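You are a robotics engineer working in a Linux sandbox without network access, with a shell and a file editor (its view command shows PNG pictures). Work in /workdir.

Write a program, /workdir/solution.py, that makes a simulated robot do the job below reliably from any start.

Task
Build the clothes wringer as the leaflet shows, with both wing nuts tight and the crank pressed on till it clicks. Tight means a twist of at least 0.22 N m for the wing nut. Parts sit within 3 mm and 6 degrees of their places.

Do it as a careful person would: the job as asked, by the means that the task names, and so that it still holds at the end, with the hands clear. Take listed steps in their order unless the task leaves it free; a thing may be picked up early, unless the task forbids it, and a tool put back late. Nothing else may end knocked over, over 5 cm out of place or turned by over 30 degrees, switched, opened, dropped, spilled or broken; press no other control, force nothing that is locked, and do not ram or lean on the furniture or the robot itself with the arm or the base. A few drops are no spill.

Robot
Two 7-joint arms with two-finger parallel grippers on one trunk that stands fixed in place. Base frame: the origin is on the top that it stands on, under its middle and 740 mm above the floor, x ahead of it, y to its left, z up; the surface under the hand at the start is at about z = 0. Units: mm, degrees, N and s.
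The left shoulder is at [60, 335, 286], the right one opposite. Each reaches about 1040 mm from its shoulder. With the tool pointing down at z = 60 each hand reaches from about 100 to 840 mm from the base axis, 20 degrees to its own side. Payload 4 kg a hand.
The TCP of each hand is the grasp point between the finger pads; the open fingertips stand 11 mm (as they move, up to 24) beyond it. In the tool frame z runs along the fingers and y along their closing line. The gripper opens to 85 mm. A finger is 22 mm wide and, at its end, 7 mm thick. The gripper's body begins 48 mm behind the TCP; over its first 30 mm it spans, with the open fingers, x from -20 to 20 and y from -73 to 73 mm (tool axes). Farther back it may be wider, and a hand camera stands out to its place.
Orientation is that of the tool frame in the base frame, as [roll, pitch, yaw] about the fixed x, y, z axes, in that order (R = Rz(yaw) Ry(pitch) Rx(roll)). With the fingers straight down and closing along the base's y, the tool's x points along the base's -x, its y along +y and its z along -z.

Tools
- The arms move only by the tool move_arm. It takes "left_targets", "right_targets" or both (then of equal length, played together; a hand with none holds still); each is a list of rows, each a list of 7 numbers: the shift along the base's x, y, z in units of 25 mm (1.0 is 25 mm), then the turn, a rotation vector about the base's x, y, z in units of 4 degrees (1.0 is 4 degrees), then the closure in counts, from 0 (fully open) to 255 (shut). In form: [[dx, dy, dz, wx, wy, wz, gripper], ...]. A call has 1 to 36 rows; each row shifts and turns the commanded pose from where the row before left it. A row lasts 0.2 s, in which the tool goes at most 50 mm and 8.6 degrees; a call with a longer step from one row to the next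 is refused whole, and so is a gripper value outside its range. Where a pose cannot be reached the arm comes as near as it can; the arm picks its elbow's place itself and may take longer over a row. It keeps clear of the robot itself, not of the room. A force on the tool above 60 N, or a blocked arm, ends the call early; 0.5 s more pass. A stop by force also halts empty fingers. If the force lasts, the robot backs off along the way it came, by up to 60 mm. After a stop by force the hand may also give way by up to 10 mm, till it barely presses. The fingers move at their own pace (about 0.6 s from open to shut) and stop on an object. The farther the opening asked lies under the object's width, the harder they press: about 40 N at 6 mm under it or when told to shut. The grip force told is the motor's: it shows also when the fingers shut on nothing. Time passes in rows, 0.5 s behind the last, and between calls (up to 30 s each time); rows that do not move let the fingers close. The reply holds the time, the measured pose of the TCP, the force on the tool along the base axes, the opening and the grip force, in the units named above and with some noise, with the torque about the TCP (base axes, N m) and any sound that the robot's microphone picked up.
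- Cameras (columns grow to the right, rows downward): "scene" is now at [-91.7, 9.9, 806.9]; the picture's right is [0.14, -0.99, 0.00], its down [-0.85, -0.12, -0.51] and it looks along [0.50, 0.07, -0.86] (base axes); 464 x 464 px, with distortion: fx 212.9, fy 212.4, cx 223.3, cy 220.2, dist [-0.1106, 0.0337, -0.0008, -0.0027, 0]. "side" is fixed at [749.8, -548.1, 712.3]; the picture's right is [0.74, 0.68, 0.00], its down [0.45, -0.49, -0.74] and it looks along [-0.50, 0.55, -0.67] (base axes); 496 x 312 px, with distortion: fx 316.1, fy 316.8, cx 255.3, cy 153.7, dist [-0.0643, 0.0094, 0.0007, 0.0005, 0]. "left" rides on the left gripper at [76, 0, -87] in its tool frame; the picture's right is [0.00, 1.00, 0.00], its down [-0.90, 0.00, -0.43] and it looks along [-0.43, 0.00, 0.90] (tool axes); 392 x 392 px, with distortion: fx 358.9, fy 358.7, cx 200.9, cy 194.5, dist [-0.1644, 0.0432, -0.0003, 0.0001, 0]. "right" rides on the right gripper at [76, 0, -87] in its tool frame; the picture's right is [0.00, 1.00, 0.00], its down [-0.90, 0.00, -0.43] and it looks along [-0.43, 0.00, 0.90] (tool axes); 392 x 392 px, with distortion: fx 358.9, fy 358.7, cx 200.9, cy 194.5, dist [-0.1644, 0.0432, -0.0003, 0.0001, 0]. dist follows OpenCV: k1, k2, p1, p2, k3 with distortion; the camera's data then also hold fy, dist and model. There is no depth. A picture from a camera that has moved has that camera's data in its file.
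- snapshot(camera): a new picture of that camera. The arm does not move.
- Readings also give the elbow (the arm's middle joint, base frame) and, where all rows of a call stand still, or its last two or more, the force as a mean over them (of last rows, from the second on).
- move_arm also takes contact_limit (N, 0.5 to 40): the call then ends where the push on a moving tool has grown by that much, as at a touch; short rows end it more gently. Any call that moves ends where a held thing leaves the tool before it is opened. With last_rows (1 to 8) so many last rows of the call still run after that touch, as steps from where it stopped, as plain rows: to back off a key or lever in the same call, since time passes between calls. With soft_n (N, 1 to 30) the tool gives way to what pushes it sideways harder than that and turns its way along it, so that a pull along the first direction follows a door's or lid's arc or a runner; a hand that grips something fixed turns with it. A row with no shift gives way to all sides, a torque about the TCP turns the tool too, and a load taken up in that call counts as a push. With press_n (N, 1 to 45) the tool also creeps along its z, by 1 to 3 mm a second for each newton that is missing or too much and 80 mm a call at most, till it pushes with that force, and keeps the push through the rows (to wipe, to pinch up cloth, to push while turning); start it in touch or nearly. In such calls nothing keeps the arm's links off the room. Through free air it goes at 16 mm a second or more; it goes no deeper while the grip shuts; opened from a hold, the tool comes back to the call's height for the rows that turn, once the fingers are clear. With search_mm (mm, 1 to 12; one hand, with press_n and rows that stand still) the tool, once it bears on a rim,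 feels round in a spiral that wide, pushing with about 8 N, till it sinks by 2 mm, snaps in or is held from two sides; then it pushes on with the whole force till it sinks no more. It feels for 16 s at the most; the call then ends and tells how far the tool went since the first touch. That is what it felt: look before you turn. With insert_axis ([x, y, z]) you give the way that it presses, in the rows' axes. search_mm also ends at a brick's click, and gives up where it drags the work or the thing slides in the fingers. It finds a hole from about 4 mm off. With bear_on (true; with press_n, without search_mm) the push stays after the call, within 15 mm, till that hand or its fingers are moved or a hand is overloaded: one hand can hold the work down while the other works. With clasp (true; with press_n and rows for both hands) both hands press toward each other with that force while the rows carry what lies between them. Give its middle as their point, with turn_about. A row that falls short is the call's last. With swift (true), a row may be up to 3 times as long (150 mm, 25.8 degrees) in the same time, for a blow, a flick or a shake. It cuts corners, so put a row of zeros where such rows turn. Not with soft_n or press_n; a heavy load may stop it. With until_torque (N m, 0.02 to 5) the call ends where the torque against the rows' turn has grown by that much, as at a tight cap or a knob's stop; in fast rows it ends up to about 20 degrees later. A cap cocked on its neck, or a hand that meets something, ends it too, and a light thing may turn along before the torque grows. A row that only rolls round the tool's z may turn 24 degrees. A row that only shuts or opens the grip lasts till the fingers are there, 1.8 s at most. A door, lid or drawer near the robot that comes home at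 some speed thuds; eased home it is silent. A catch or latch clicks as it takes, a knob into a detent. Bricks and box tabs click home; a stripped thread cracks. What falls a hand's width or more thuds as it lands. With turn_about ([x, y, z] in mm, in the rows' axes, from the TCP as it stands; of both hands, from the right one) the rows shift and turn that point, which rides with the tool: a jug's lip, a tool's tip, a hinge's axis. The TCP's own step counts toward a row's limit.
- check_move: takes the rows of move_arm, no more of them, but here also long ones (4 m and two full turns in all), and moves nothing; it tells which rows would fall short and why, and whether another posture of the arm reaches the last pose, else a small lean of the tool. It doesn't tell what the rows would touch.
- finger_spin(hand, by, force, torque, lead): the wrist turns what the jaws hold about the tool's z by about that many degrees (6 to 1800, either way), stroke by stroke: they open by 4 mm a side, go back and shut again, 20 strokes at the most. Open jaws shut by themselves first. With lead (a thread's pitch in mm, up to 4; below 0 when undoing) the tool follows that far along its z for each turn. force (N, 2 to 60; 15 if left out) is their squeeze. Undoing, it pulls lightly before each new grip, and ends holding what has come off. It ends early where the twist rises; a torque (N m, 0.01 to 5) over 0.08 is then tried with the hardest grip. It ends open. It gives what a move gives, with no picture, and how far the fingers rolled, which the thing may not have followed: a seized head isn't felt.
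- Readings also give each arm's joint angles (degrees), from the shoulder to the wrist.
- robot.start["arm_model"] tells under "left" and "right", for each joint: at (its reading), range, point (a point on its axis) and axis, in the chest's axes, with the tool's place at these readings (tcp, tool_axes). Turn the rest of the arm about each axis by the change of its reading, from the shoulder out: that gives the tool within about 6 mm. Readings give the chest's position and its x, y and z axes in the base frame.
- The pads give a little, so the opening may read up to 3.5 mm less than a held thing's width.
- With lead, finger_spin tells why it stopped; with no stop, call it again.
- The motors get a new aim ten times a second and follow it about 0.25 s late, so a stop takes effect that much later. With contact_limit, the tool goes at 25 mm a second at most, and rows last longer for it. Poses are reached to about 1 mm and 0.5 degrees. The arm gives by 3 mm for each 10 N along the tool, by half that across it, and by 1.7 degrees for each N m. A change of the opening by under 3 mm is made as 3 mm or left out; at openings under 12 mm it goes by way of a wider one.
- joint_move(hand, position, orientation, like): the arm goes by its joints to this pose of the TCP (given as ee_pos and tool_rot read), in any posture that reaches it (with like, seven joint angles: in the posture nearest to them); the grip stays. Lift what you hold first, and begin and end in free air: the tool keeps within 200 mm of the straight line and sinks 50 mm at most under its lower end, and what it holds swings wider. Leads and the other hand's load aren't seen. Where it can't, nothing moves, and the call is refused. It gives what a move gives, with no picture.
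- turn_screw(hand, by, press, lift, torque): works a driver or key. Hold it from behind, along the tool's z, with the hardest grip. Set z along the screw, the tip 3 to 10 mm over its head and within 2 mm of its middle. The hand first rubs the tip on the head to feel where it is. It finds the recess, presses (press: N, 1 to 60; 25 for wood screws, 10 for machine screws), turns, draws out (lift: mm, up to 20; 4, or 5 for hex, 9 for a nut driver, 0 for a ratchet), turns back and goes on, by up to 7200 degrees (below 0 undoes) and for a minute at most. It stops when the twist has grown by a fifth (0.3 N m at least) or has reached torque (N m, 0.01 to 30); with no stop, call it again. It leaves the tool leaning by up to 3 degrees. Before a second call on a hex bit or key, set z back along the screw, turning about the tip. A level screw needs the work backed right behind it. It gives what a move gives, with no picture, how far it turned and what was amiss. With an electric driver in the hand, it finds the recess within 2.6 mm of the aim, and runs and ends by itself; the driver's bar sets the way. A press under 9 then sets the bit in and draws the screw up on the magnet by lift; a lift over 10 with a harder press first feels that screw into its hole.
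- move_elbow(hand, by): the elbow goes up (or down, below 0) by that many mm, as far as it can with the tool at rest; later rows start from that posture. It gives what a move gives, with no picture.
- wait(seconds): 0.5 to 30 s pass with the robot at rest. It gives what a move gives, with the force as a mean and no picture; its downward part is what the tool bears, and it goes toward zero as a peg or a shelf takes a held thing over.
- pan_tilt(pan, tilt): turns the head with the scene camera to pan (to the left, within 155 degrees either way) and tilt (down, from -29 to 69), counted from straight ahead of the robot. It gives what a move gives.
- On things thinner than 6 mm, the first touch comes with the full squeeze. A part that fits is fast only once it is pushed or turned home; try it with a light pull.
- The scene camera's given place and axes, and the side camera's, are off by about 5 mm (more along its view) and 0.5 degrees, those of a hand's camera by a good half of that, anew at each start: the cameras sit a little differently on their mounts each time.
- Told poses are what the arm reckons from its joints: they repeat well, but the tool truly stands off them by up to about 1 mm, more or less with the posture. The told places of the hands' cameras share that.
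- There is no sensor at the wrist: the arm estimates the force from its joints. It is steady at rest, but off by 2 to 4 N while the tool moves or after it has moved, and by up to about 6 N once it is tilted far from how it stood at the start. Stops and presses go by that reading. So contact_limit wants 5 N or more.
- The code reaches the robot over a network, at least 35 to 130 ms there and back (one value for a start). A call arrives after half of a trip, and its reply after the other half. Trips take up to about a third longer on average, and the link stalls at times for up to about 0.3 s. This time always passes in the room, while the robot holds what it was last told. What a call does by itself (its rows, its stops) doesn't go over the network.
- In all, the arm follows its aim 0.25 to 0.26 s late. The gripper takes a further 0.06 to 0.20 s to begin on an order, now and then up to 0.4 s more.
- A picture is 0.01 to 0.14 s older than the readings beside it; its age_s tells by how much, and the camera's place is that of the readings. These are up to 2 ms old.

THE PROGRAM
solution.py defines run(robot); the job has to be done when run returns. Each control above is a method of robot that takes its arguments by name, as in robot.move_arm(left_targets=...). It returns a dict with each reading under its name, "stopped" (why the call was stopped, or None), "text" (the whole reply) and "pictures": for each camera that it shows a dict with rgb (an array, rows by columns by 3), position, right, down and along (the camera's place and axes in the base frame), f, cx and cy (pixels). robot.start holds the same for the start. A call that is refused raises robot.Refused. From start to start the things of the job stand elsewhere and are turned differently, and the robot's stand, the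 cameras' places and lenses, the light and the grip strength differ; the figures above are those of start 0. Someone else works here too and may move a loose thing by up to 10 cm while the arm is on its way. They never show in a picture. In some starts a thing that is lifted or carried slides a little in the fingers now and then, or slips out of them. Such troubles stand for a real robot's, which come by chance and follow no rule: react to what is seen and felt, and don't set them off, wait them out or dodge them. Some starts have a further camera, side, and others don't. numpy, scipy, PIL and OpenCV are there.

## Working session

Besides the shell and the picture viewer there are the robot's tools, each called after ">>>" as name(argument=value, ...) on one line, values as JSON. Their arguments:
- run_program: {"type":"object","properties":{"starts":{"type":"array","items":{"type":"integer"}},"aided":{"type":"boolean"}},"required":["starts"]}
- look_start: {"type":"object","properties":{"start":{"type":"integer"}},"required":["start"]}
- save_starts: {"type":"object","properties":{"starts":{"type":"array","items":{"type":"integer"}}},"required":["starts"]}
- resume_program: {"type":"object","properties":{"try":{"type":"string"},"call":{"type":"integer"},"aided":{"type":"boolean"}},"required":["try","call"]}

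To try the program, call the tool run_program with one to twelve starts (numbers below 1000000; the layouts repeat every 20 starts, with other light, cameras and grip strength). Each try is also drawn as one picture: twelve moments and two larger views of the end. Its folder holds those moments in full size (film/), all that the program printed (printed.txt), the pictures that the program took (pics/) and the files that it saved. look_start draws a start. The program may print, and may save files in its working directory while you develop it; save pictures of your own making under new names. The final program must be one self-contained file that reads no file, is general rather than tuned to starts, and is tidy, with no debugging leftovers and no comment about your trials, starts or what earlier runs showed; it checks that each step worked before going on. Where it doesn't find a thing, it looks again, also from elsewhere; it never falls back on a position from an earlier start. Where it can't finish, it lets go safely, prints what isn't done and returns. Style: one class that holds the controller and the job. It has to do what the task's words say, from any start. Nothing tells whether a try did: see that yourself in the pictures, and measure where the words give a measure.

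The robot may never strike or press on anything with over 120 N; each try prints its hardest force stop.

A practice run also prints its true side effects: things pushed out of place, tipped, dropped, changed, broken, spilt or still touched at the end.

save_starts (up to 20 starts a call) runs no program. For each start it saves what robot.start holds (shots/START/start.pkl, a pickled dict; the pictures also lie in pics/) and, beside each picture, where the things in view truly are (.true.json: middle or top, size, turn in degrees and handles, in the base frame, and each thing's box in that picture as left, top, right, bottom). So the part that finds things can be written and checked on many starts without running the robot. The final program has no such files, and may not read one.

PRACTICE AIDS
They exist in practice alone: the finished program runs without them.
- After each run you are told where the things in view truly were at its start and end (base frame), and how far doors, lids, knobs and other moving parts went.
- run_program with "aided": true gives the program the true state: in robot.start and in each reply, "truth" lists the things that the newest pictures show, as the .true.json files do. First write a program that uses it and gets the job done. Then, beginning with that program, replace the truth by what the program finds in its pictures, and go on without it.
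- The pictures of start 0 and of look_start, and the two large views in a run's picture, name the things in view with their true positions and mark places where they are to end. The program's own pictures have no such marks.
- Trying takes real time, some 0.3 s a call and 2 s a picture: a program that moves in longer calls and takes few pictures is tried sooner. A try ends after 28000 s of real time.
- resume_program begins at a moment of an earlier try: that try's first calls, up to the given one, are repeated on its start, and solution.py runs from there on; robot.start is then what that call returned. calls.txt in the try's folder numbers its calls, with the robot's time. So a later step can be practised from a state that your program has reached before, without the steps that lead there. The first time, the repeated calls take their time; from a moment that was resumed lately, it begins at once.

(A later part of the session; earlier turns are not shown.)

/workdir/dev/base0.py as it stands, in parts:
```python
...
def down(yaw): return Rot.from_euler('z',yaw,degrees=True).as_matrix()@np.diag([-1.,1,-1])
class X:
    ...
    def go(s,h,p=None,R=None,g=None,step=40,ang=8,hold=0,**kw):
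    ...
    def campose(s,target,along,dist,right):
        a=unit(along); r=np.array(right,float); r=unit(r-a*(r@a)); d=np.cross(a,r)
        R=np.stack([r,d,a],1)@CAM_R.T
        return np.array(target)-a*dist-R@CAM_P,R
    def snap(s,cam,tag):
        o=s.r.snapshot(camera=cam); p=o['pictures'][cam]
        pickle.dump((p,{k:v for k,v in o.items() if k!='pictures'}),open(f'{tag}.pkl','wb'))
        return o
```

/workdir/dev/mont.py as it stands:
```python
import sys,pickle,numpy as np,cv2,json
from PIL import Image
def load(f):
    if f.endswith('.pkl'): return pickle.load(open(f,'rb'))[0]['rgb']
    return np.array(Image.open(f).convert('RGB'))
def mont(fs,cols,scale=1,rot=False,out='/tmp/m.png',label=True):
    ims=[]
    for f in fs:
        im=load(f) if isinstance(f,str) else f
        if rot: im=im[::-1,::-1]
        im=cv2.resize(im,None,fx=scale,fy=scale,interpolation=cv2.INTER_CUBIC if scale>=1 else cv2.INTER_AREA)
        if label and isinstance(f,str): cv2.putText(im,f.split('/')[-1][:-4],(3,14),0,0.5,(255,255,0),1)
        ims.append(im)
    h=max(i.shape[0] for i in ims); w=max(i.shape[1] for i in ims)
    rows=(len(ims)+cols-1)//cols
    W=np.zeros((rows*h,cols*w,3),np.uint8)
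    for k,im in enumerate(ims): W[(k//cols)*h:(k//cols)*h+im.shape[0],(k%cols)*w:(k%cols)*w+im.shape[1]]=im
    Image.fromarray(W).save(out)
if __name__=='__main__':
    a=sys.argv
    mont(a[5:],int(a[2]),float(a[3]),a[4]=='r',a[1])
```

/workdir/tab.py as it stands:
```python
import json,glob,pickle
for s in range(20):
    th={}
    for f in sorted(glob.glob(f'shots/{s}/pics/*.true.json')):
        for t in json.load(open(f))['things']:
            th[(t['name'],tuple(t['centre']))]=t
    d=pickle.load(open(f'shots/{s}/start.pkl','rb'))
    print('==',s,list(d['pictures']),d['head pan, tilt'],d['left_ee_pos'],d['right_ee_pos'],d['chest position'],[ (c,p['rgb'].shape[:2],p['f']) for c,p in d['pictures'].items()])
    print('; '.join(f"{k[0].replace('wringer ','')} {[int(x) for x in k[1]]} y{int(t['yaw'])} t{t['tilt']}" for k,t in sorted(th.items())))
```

View /tmp/a.png

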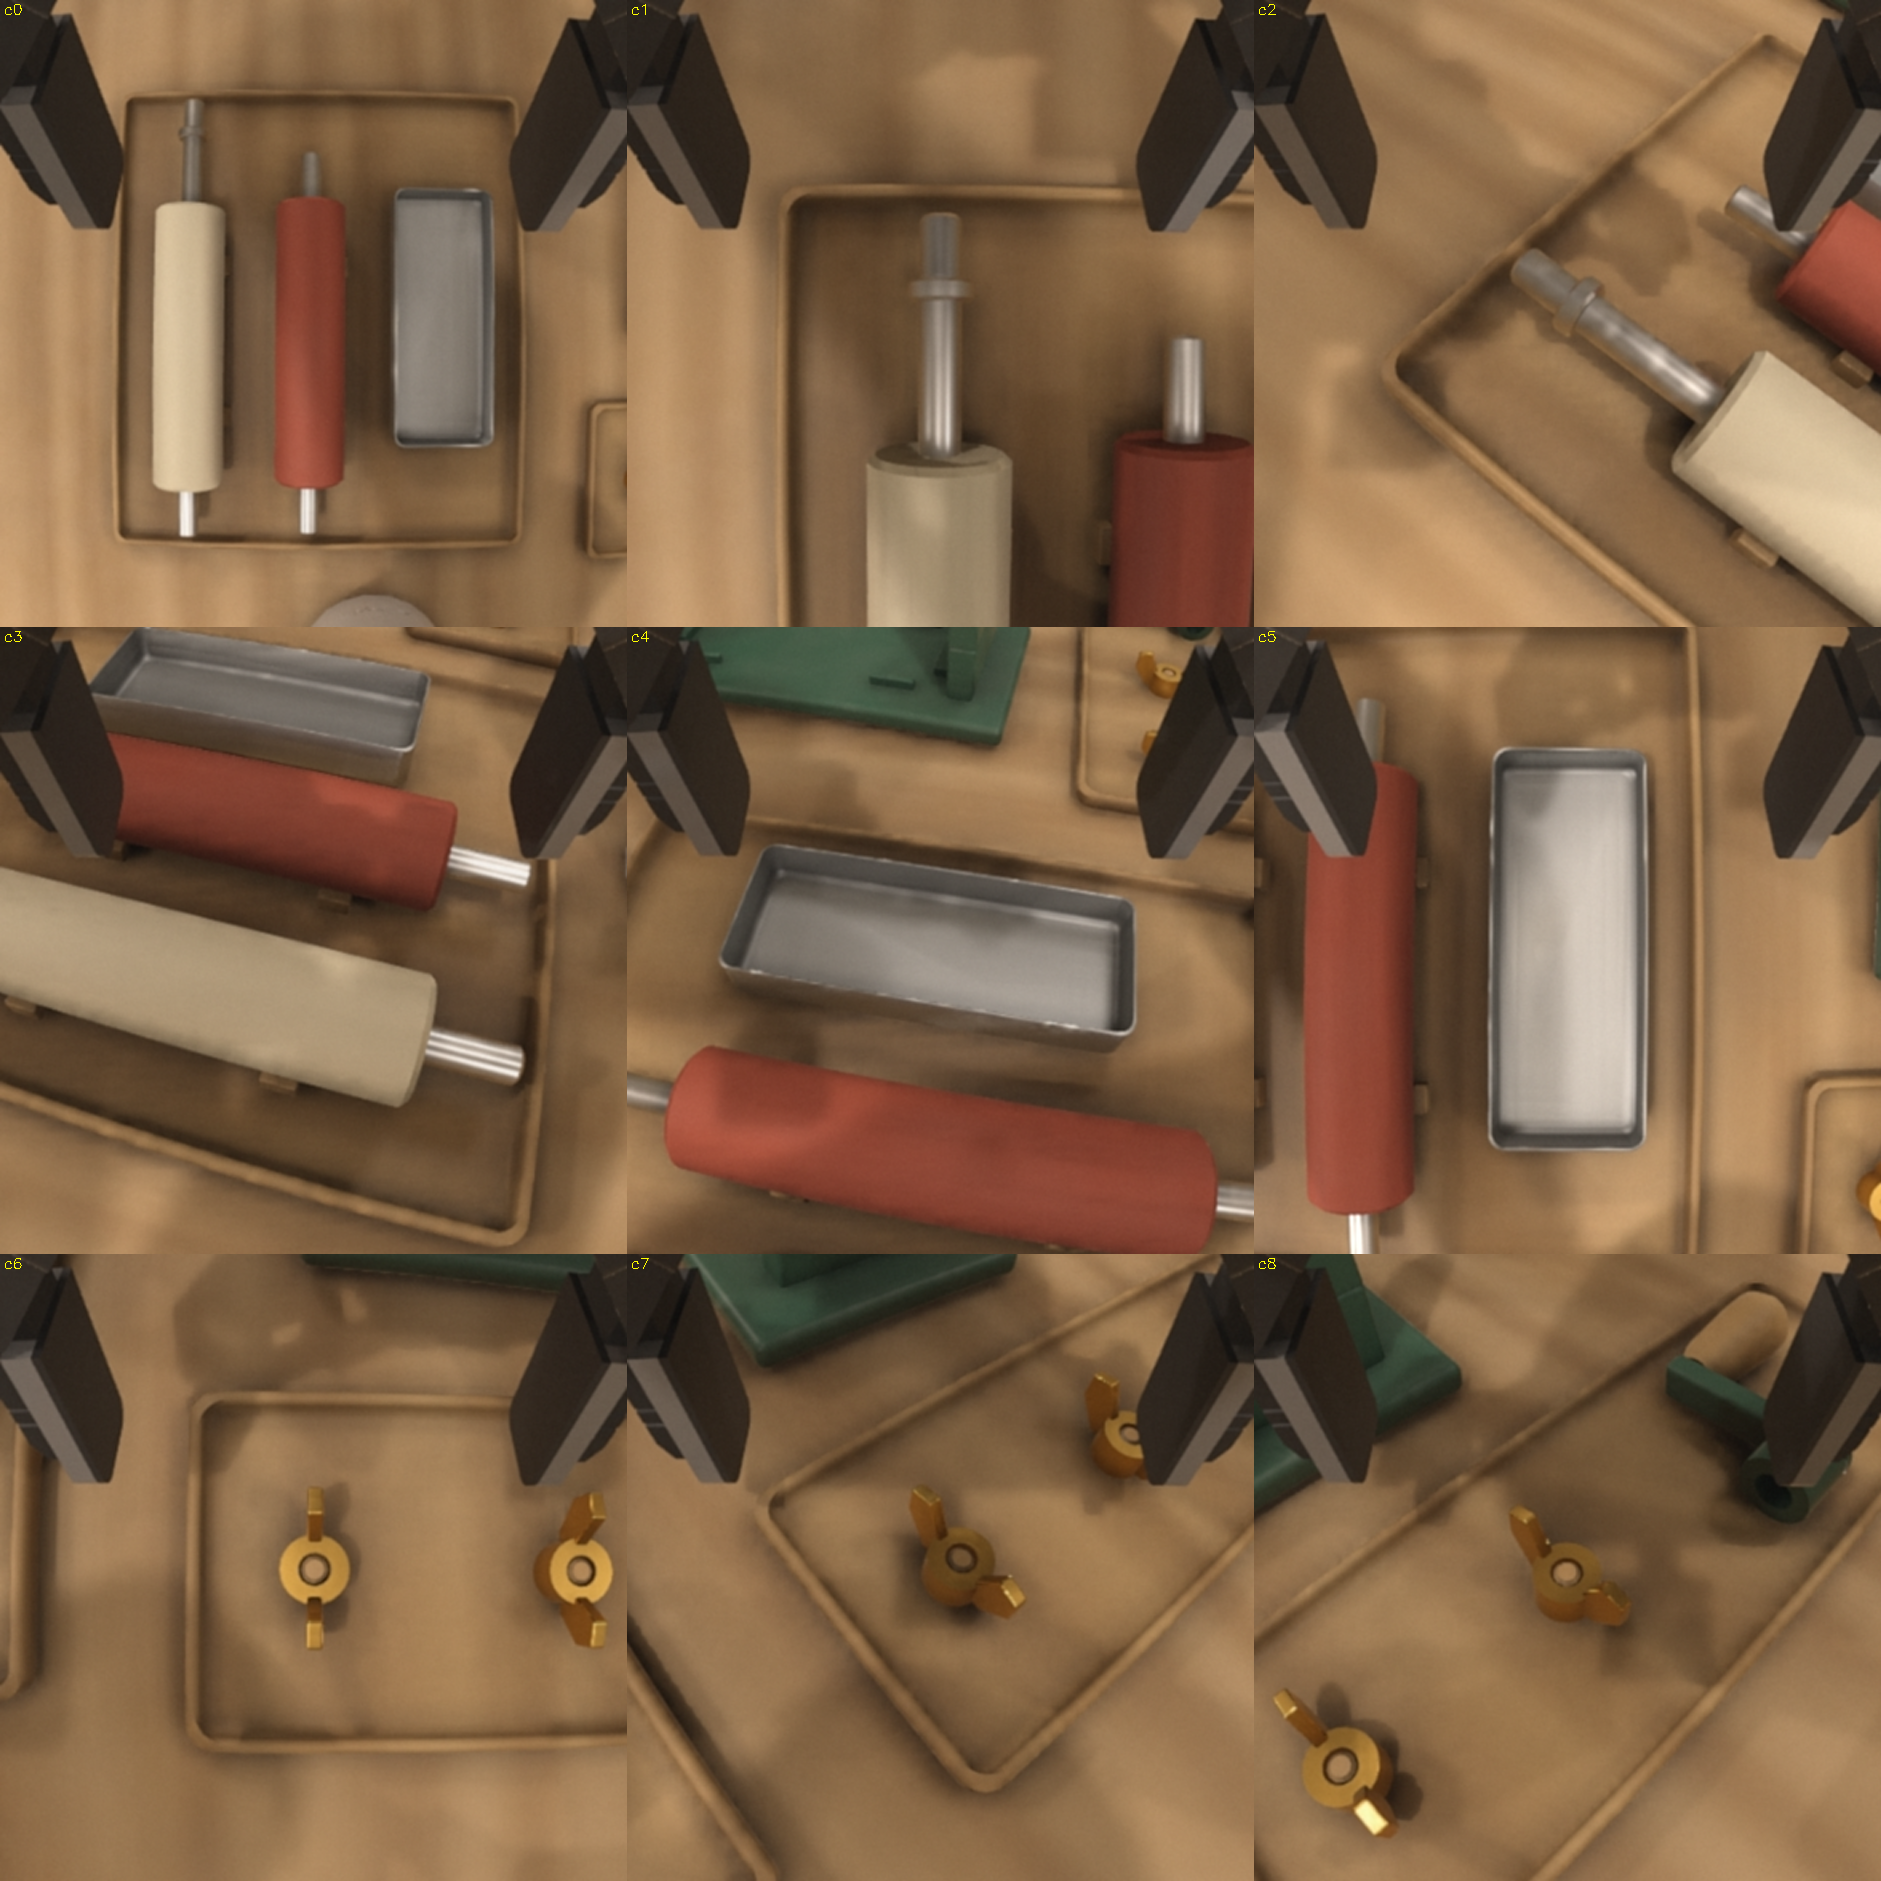

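View /tmp/b.png

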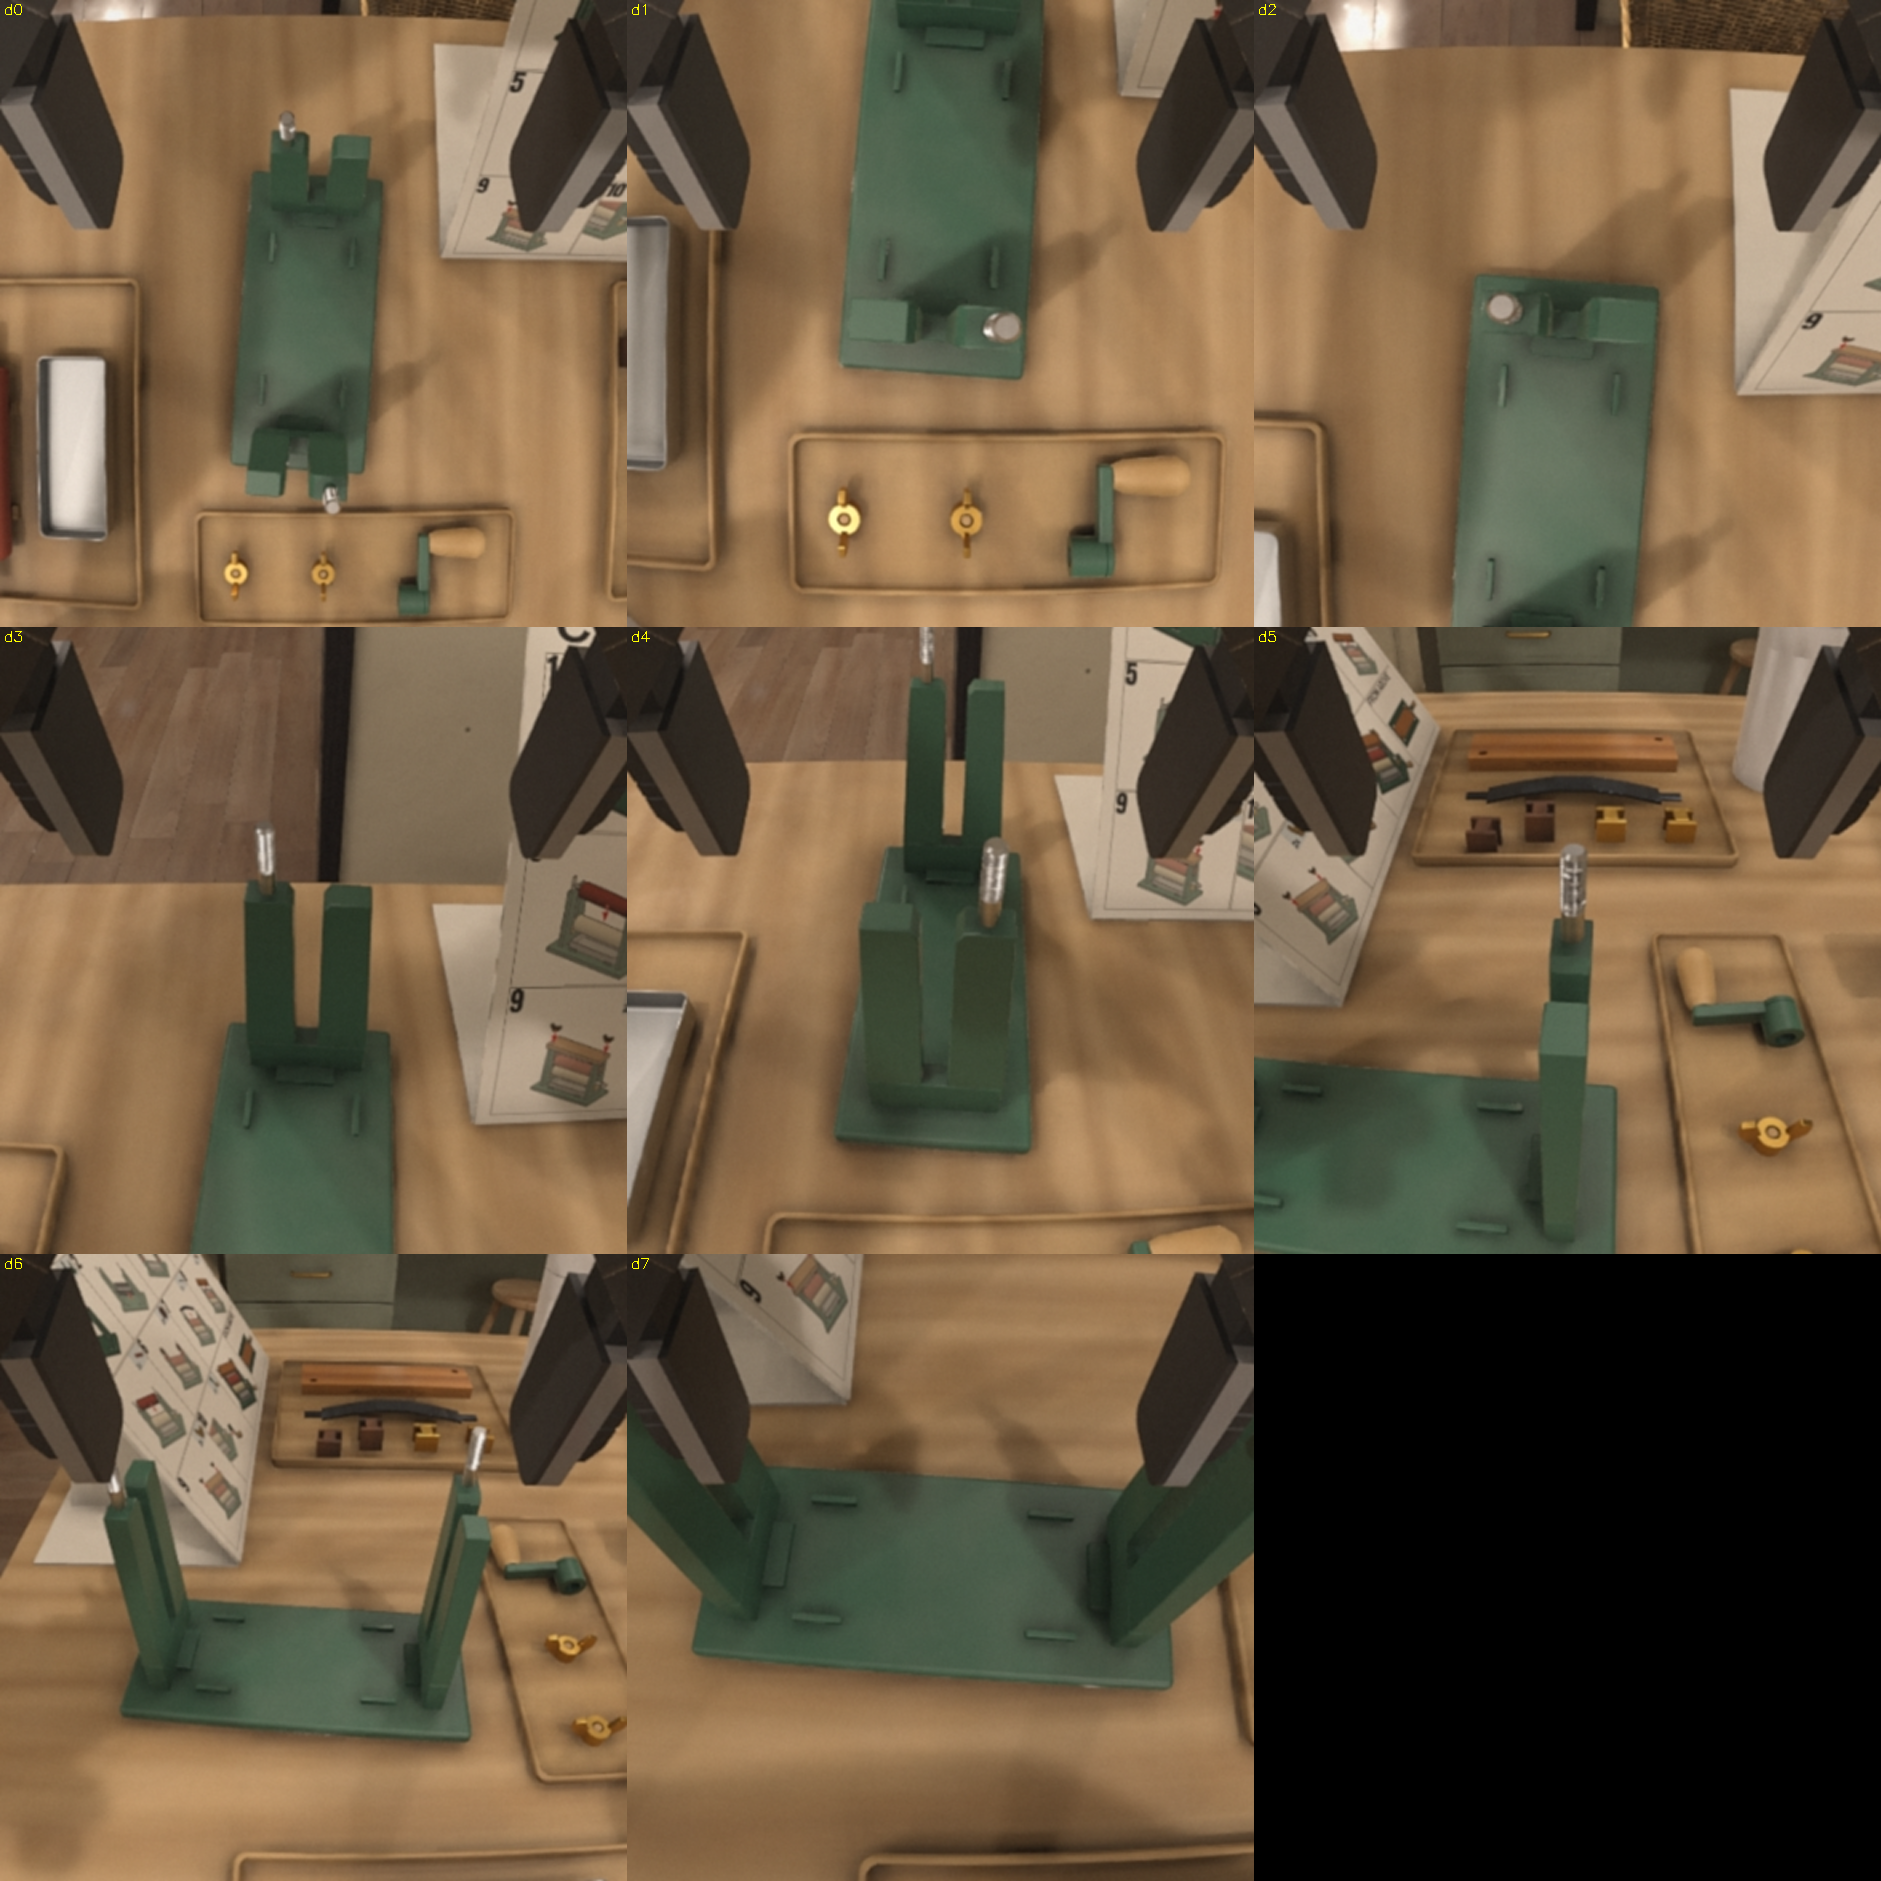

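```bash
cd /workdir
cat > dev/geo.py <<'E'
"""Builds the clothes wringer with two arms and their hand cameras."""
from types import SimpleNamespace

import cv2
import numpy as np
from scipy.spatial import ConvexHull
from scipy.spatial.transform import Rotation

X, Y, Z = np.eye(3)


# ---------------------------------------------------------------- poses (4 x 4, mm and degrees)

def shift(x=0.0, y=0.0, z=0.0):
    pose = np.eye(4)
    pose[:3, 3] = x, y, z
    return pose


def turn(axis, angle=1.0):
    pose = np.eye(4)
    pose[:3, :3] = Rotation.from_rotvec(np.multiply(axis, angle), degrees=True).as_matrix()
    return pose


def nudge(six):
    """Pose from a shift and a rotation vector."""
    return shift(*six[:3]) @ turn(six[3:])


def six_of(pose):
    return np.r_[pose[:3, 3], Rotation.from_matrix(pose[:3, :3]).as_rotvec(degrees=True)]


def inv(pose):
    return np.linalg.inv(pose)


def apply(pose, points):
    return np.asarray(points, float) @ pose[:3, :3].T + pose[:3, 3]


def norm(v):
    return np.linalg.norm(v, axis=-1)


def heading(v):
    return np.degrees(np.arctan2(v[1], v[0]))


def wrap(angle, period=360.0):
    return (angle + period / 2) % period - period / 2


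# ---------------------------------------------------------------- shapes made of convex solids

def box(x, y, z):
    return np.array([(a, b, c) for a in x for b in y for c in z], float)


def lathe(axis, profile, at=(0, 0, 0), sides=24):
    """Round solid about a coordinate axis; the profile lists (place on the axis, radius)."""
    angle = np.arange(sides) * 2 * np.pi / sides
    rings = [np.c_[np.full(sides, s), r * np.cos(angle), r * np.sin(angle)] for s, r in profile]
    return np.roll(np.vstack(rings), axis, axis=1) + at


def slab(axis, span, outline):
    """A convex outline in the other two coordinates, drawn out along a coordinate axis."""
    return np.array([np.insert(np.array(p, float), axis, s) for s in span for p in outline])


def mirrored(solids, *signs):
    return list(solids) + [s * sign for sign in signs for s in solids]


def depth_in(planes, points):
    """How far the points lie inside the deepest solid (negative outside)."""
    return np.max([-(points @ p[:, :3].T + p[:, 3]).max(-1) for p in planes], axis=0)


def make_shape(solids, spacing=2.5):
    """Bounding planes of the solids and sample points on their edges."""
    planes, samples = [], []
    for corners in solids:
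        hull = ConvexHull(corners)
        normal = hull.equations[:, :3]
        planes.append(np.unique(hull.equations.round(5), axis=0))
        for i, neighbours in enumerate(hull.neighbors):
            for k, j in enumerate(neighbours):
                if j > i and normal[i] @ normal[j] < 0.9999:
                    a, b = corners[np.delete(hull.simplices[i], k)]
                    count = max(1, round(norm(b - a) / spacing))
                    for t in (np.arange(count) + 0.5) / count:
                        samples.append(np.r_[a + t * (b - a), (b - a) / norm(b - a), normal[i], normal[j]])
    point, tangent, face_a, face_b = np.split(np.array(samples), 4, axis=1)
    sharp = (face_a * face_b).sum(1) < 0.85
    angle = (np.arange(12) + 0.5)[:, None, None] * np.pi / 6
    ring = point + 0.2 * (np.cos(angle) * face_a + np.sin(angle) * np.cross(tangent, face_a))
    filled = (depth_in(planes, ring) > 0).sum(0)
    keep = (filled < 12) & ~(sharp & (filled == 6))
    return SimpleNamespace(planes=planes, point=point[keep], tangent=tangent[keep], face_a=face_a[keep],
                           face_b=face_b[keep], sharp=sharp[keep], corners=np.vstack(solids))
E
cat dev/base0.py > solution.py; cat >> solution.py <<'E'
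def run(robot):
    x=X(robot)
    h='right'
    x.go('left',[350,380,340],down(0))
    for i in range(3):
        o=robot.move_arm(right_targets=[[0,0,0,0,0,0,0]]); print(o['right_ee_pos'],o['right_tool_rot'])
    for i in range(4):
        s=1 if i%2==0 else -1
        o=robot.move_arm(right_targets=[[0,-2*s,0,0,0,0,0]]*3); print(o['right_ee_pos'],o['right_tool_rot'],o['time'])
        o=robot.wait(seconds=0.5); print('   ',o['right_ee_pos'],o['right_tool_rot'],o['time'])
    print(list(o.keys()))
    for g in [0,25,50,75,100,125,150,175,200,215,230,255]:
        o=robot.move_arm(right_targets=[[0,0,0,0,0,0,g]]); print(g,o['right_opening'],o['right_grip_force'],o['time'])
        x.snap(h,f'g{g:03d}')
    o=robot.check_move(right_targets=[[0,0,0,0,0,30,0]]); print(o)
    o=robot.check_move(right_targets=[[0,0,-4,0,0,-30,0],[1,0,0,0,0,0,0]]); print(o)
    o=robot.check_move(right_targets=[[0,18,0,0,0,0,0],[-3,0,0,0,0,0,0]]); print(o)
    o=robot.check_move(right_targets=[[-12,2,0,0,0,0,0]]); print(o)
    try:
        o=robot.joint_move(hand='right',position=[300,-200,300],orientation=[180,0,0]); print(o['text'])
    except robot.Refused as e: print('refused',e)
    x.last=o
    x.go('left',[380,150,330],down(0))
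    x.go('right',[380,-150,150],down(-180),g=0)
    robot.pan_tilt(pan=-15,tilt=50); x.snap('scene','s0'); x.snap('side','s1')
    p,R=x.campose([380,-150,230],[0,-1,-0.3],330,[1,0,0]); x.go('left',[380,150,330],down(-45)); x.go('left',p,R); x.snap('left','s2')
E
```

```text
(no output)
```

>>> run_program(starts=[2])

```text
start 2: the program ran to its end; ended at 47 s after 49 calls; force stops 0; side effects: none; picture: runs/005_start2/film.png
truly, at the start (base frame, mm): wringer frame middle [393.0, 77.0, 101.0], turned -78.0 degrees; drip pan middle [330.0, 293.0, 15.0], turned 0.0 degrees; bearing block middle [237.0, -205.0, 15.0], turned -90.0 degrees; pressure block middle [361.0, -205.0, 18.0], turned -90.0 degrees; bearing block middle [299.0, -205.0, 15.0], turned -90.0 degrees; pressure block middle [440.0, -225.0, 18.0], turned -166.0 degrees; crank roller middle [330.0, 441.0, 24.0], turned -90.0 degrees; top roller middle [315.0, 371.0, 24.0], turned -90.0 degrees; leaf spring middle [330.0, -269.0, 13.0], turned 0.0 degrees; top bar middle [330.0, -351.0, 12.0], turned 0.0 degrees; wing nut middle [238.0, 158.0, 16.0], turned -2.0 degrees; wing nut middle [236.0, 86.0, 16.0], turned -2.0 degrees; wringer crank middle [234.0, -11.0, 17.0], turned -2.0 degrees; wringer leaflet middle [590.0, -223.0, 133.0], turned -91.0 degrees; wringer tray middle [330.0, -285.0, 7.0], turned -90.0 degrees; crank tray middle [235.0, 58.0, 8.0], turned -92.0 degrees
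truly, at the end (base frame, mm): wringer frame middle [393.0, 77.0, 101.0], turned -78.0 degrees; drip pan middle [330.0, 293.0, 15.0], turned 0.0 degrees; bearing block middle [237.0, -205.0, 15.0], turned -90.0 degrees; pressure block middle [361.0, -205.0, 18.0], turned -90.0 degrees; bearing block middle [299.0, -205.0, 15.0], turned -90.0 degrees; pressure block middle [440.0, -225.0, 18.0], turned -166.0 degrees; crank roller middle [330.0, 441.0, 24.0], turned -90.0 degrees; top roller middle [315.0, 371.0, 24.0], turned -90.0 degrees; leaf spring middle [330.0, -269.0, 13.0], turned 0.0 degrees; top bar middle [330.0, -351.0, 12.0], turned 0.0 degrees; wing nut middle [238.0, 158.0, 16.0], turned -2.0 degrees; wing nut middle [236.0, 86.0, 16.0], turned -2.0 degrees; wringer crank middle [234.0, -11.0, 17.0], turned -2.0 degrees; wringer tray middle [330.0, -285.0, 7.0], turned -90.0 degrees; wringer leaflet middle [590.0, -223.0, 133.0], turned -91.0 degrees; crank tray middle [235.0, 58.0, 8.0], turned -92.0 degrees
22.8
100 52.4 0.0 23.9
125 43.1 0.1 24.9
150 35.3 0.0 25.9
175 26.4 0.0 26.9
200 18.3 0.1 27.9
215 13.3 0.0 29.0
230 8.7 0.1 30.0
255 0.0 27.3 31.0
{'stopped': None, 'text': 'right hand would fall short: row 1 (row 1: joint 6, 7 at its end (1 is at the shoulder); short by 1.0 mm and 34.0 degrees; another posture of the arm reaches the last pose)', 'right hand would fall short': 'row 1 (row 1: joint 6, 7 at its end (1 is at the shoulder); short by 1.0 mm and 34.0 degrees; another posture of the arm reaches the last pose)', 'pictures': {}}
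{'stopped': None, 'text': 'every row is in reach', 'every row is in reach': '', 'pictures': {}}
{'stopped': None, 'text': 'right hand would fall short: row 1, 2 (row 1: joint 4 at its end (1 is at the shoulder); short by 62.0 mm and 0.0 degrees; no clear posture reaches the last pose from here; it does with the tool turned by [15.0, 0.0, 0.0] degrees about the base axes)', 'right hand would fall short': 'row 1, 2 (row 1: joint 4 at its end (1 is at the shoulder); short by 62.0 mm and 0.0 degrees; no clear posture reaches the last pose from here; it does with the tool turned by [15.0, 0.0, 0.0] degrees about the base axes)', 'pictures': {}}
{'stopped': None, 'text': 'every row is in reach', 'every row is in reach': '', 'pictures': {}}
time: 37.5
left_ee_pos: [349.4, 380.1, 340.3]
left_tool_rot: [-180.0, 0.1, 179.9]
left_contact_force: [-0.9, -0.9, -0.1]
left_torque: [0.17, -0.21, 0.06]
left_opening: 85.2
left_grip_force: 0.0
left_joint angles: [-94.1, 13.5, -98.1, 101.0, 13.5, 81.2, 173.8]
left_elbow: [40.9, 420.9, 696.0]
right_ee_pos: [299.5, -199.8, 300.2]
right_tool_rot: [179.9, 0.0, 0.1]
right_contact_force: [-1.1, 1.4, -1.2]
right_torque: [-0.26, -0.23, 0.07]
right_opening: 0.0
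right_grip_force: 27.9
right_joint angles: [-85.6, -43.1, -59.4, 110.0, -36.0, 94.4, 31.6]
right_elbow: [29.1, -39.8, 588.9]
chest position: [0.0, -0.0, 285.7]
chest axes: [[1.0, 0.0, 0.0], [0.0, 1.0, 0.0], [0.0, 0.0, 1.0]]
head pan, tilt: [3.1, 61.3]
left to [380. 150. 330.] err [ 0.6  0.3 -0.6] ang 0.28 F [-1.3, 0.6, 0.1] J [-23.1, 21.4, -72.8, 91.8, 20.6, 82.4, 128.6]
right to [ 380. -150.  150.] err [ 0.7 -0.4  0. ] ang 0.2 F [-1.1, -1.3, -1.6] J [-101.9, -55.9, -85.7, 113.3, -56.9, 80.6, 33.7]
left to [380. 150. 330.] err [-0.1  0.1  0.1] ang 0.17 F [-1.0, -0.6, 0.1] J [-26.3, 30.7, -88.1, 91.9, 30.7, 87.3, 162.1]
left to [380.   50.6 322.7] err [ 0.3 -1.2  0.9] ang 0.49 F [-2.1, 0.4, -0.5] J [-30.8, 77.5, -127.9, 113.7, 64.4, 70.0, 175.2]
```

```bash
cd /workdir; R=runs/005_start2; head -20 $R/printed.txt | cut -c1-700; python3 dev/mont.py /tmp/a.png 4 1.1 r $R/g000.pkl $R/g050.pkl $R/g100.pkl $R/g125.pkl $R/g175.pkl $R/g200.pkl $R/g255.pkl $R/s2.pkl
```

```text
left to [350. 380. 340.] err [-0.5  0.6  0.5] ang 0.3 F [-1.9, -0.6, 0.3] J [-94.6, 13.7, -98.5, 101.0, 13.5, 81.1, 173.9]
[430.1, -162.2, 283.8] [-180.0, 0.0, -180.0]
[430.2, -162.3, 283.7] [-180.0, 0.0, 179.9]
[430.2, -162.2, 283.7] [-180.0, 0.0, -180.0]
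[430.6, -311.2, 283.9] [-180.0, -0.1, -180.0] 8.1
    [430.6, -311.3, 283.8] [-180.0, -0.1, -180.0] 9.1
[430.6, -162.7, 283.2] [-180.0, 0.0, 179.9] 11.1
    [430.7, -162.7, 283.3] [-180.0, 0.0, -180.0] 12.1
[430.2, -311.0, 283.1] [-180.0, -0.1, -180.0] 14.0
    [430.2, -311.1, 283.1] [-180.0, -0.1, -180.0] 15.1
[429.6, -162.7, 283.6] [-180.0, 0.0, 179.9] 17.0
    [429.8, -162.7, 283.7] [-180.0, 0.0, -180.0] 18.1
['stopped', 'text', 'time', 'left_ee_pos', 'left_tool_rot', 'left_contact_force', 'left_mean force', 'left_torque', 'left_opening', 'left_grip_force', 'left_joint angles', 'left_elbow', 'right_ee_pos', 'right_tool_rot', 'right_contact_force', 'right_mean force', 'right_torque', 'right_opening', 'right_grip_force', 'right_joint angles', 'right_elbow', 'chest position', 'chest axes', 'head pan, tilt', 'pictures']
0 85.2 0.1 19.6
25 77.2 0.1 20.6
50 68.5 0.1 21.6
75 60.5 0.2 22.8
100 52.4 0.0 23.9
125 43.1 0.1 24.9
150 35.3 0.0 25.9
```

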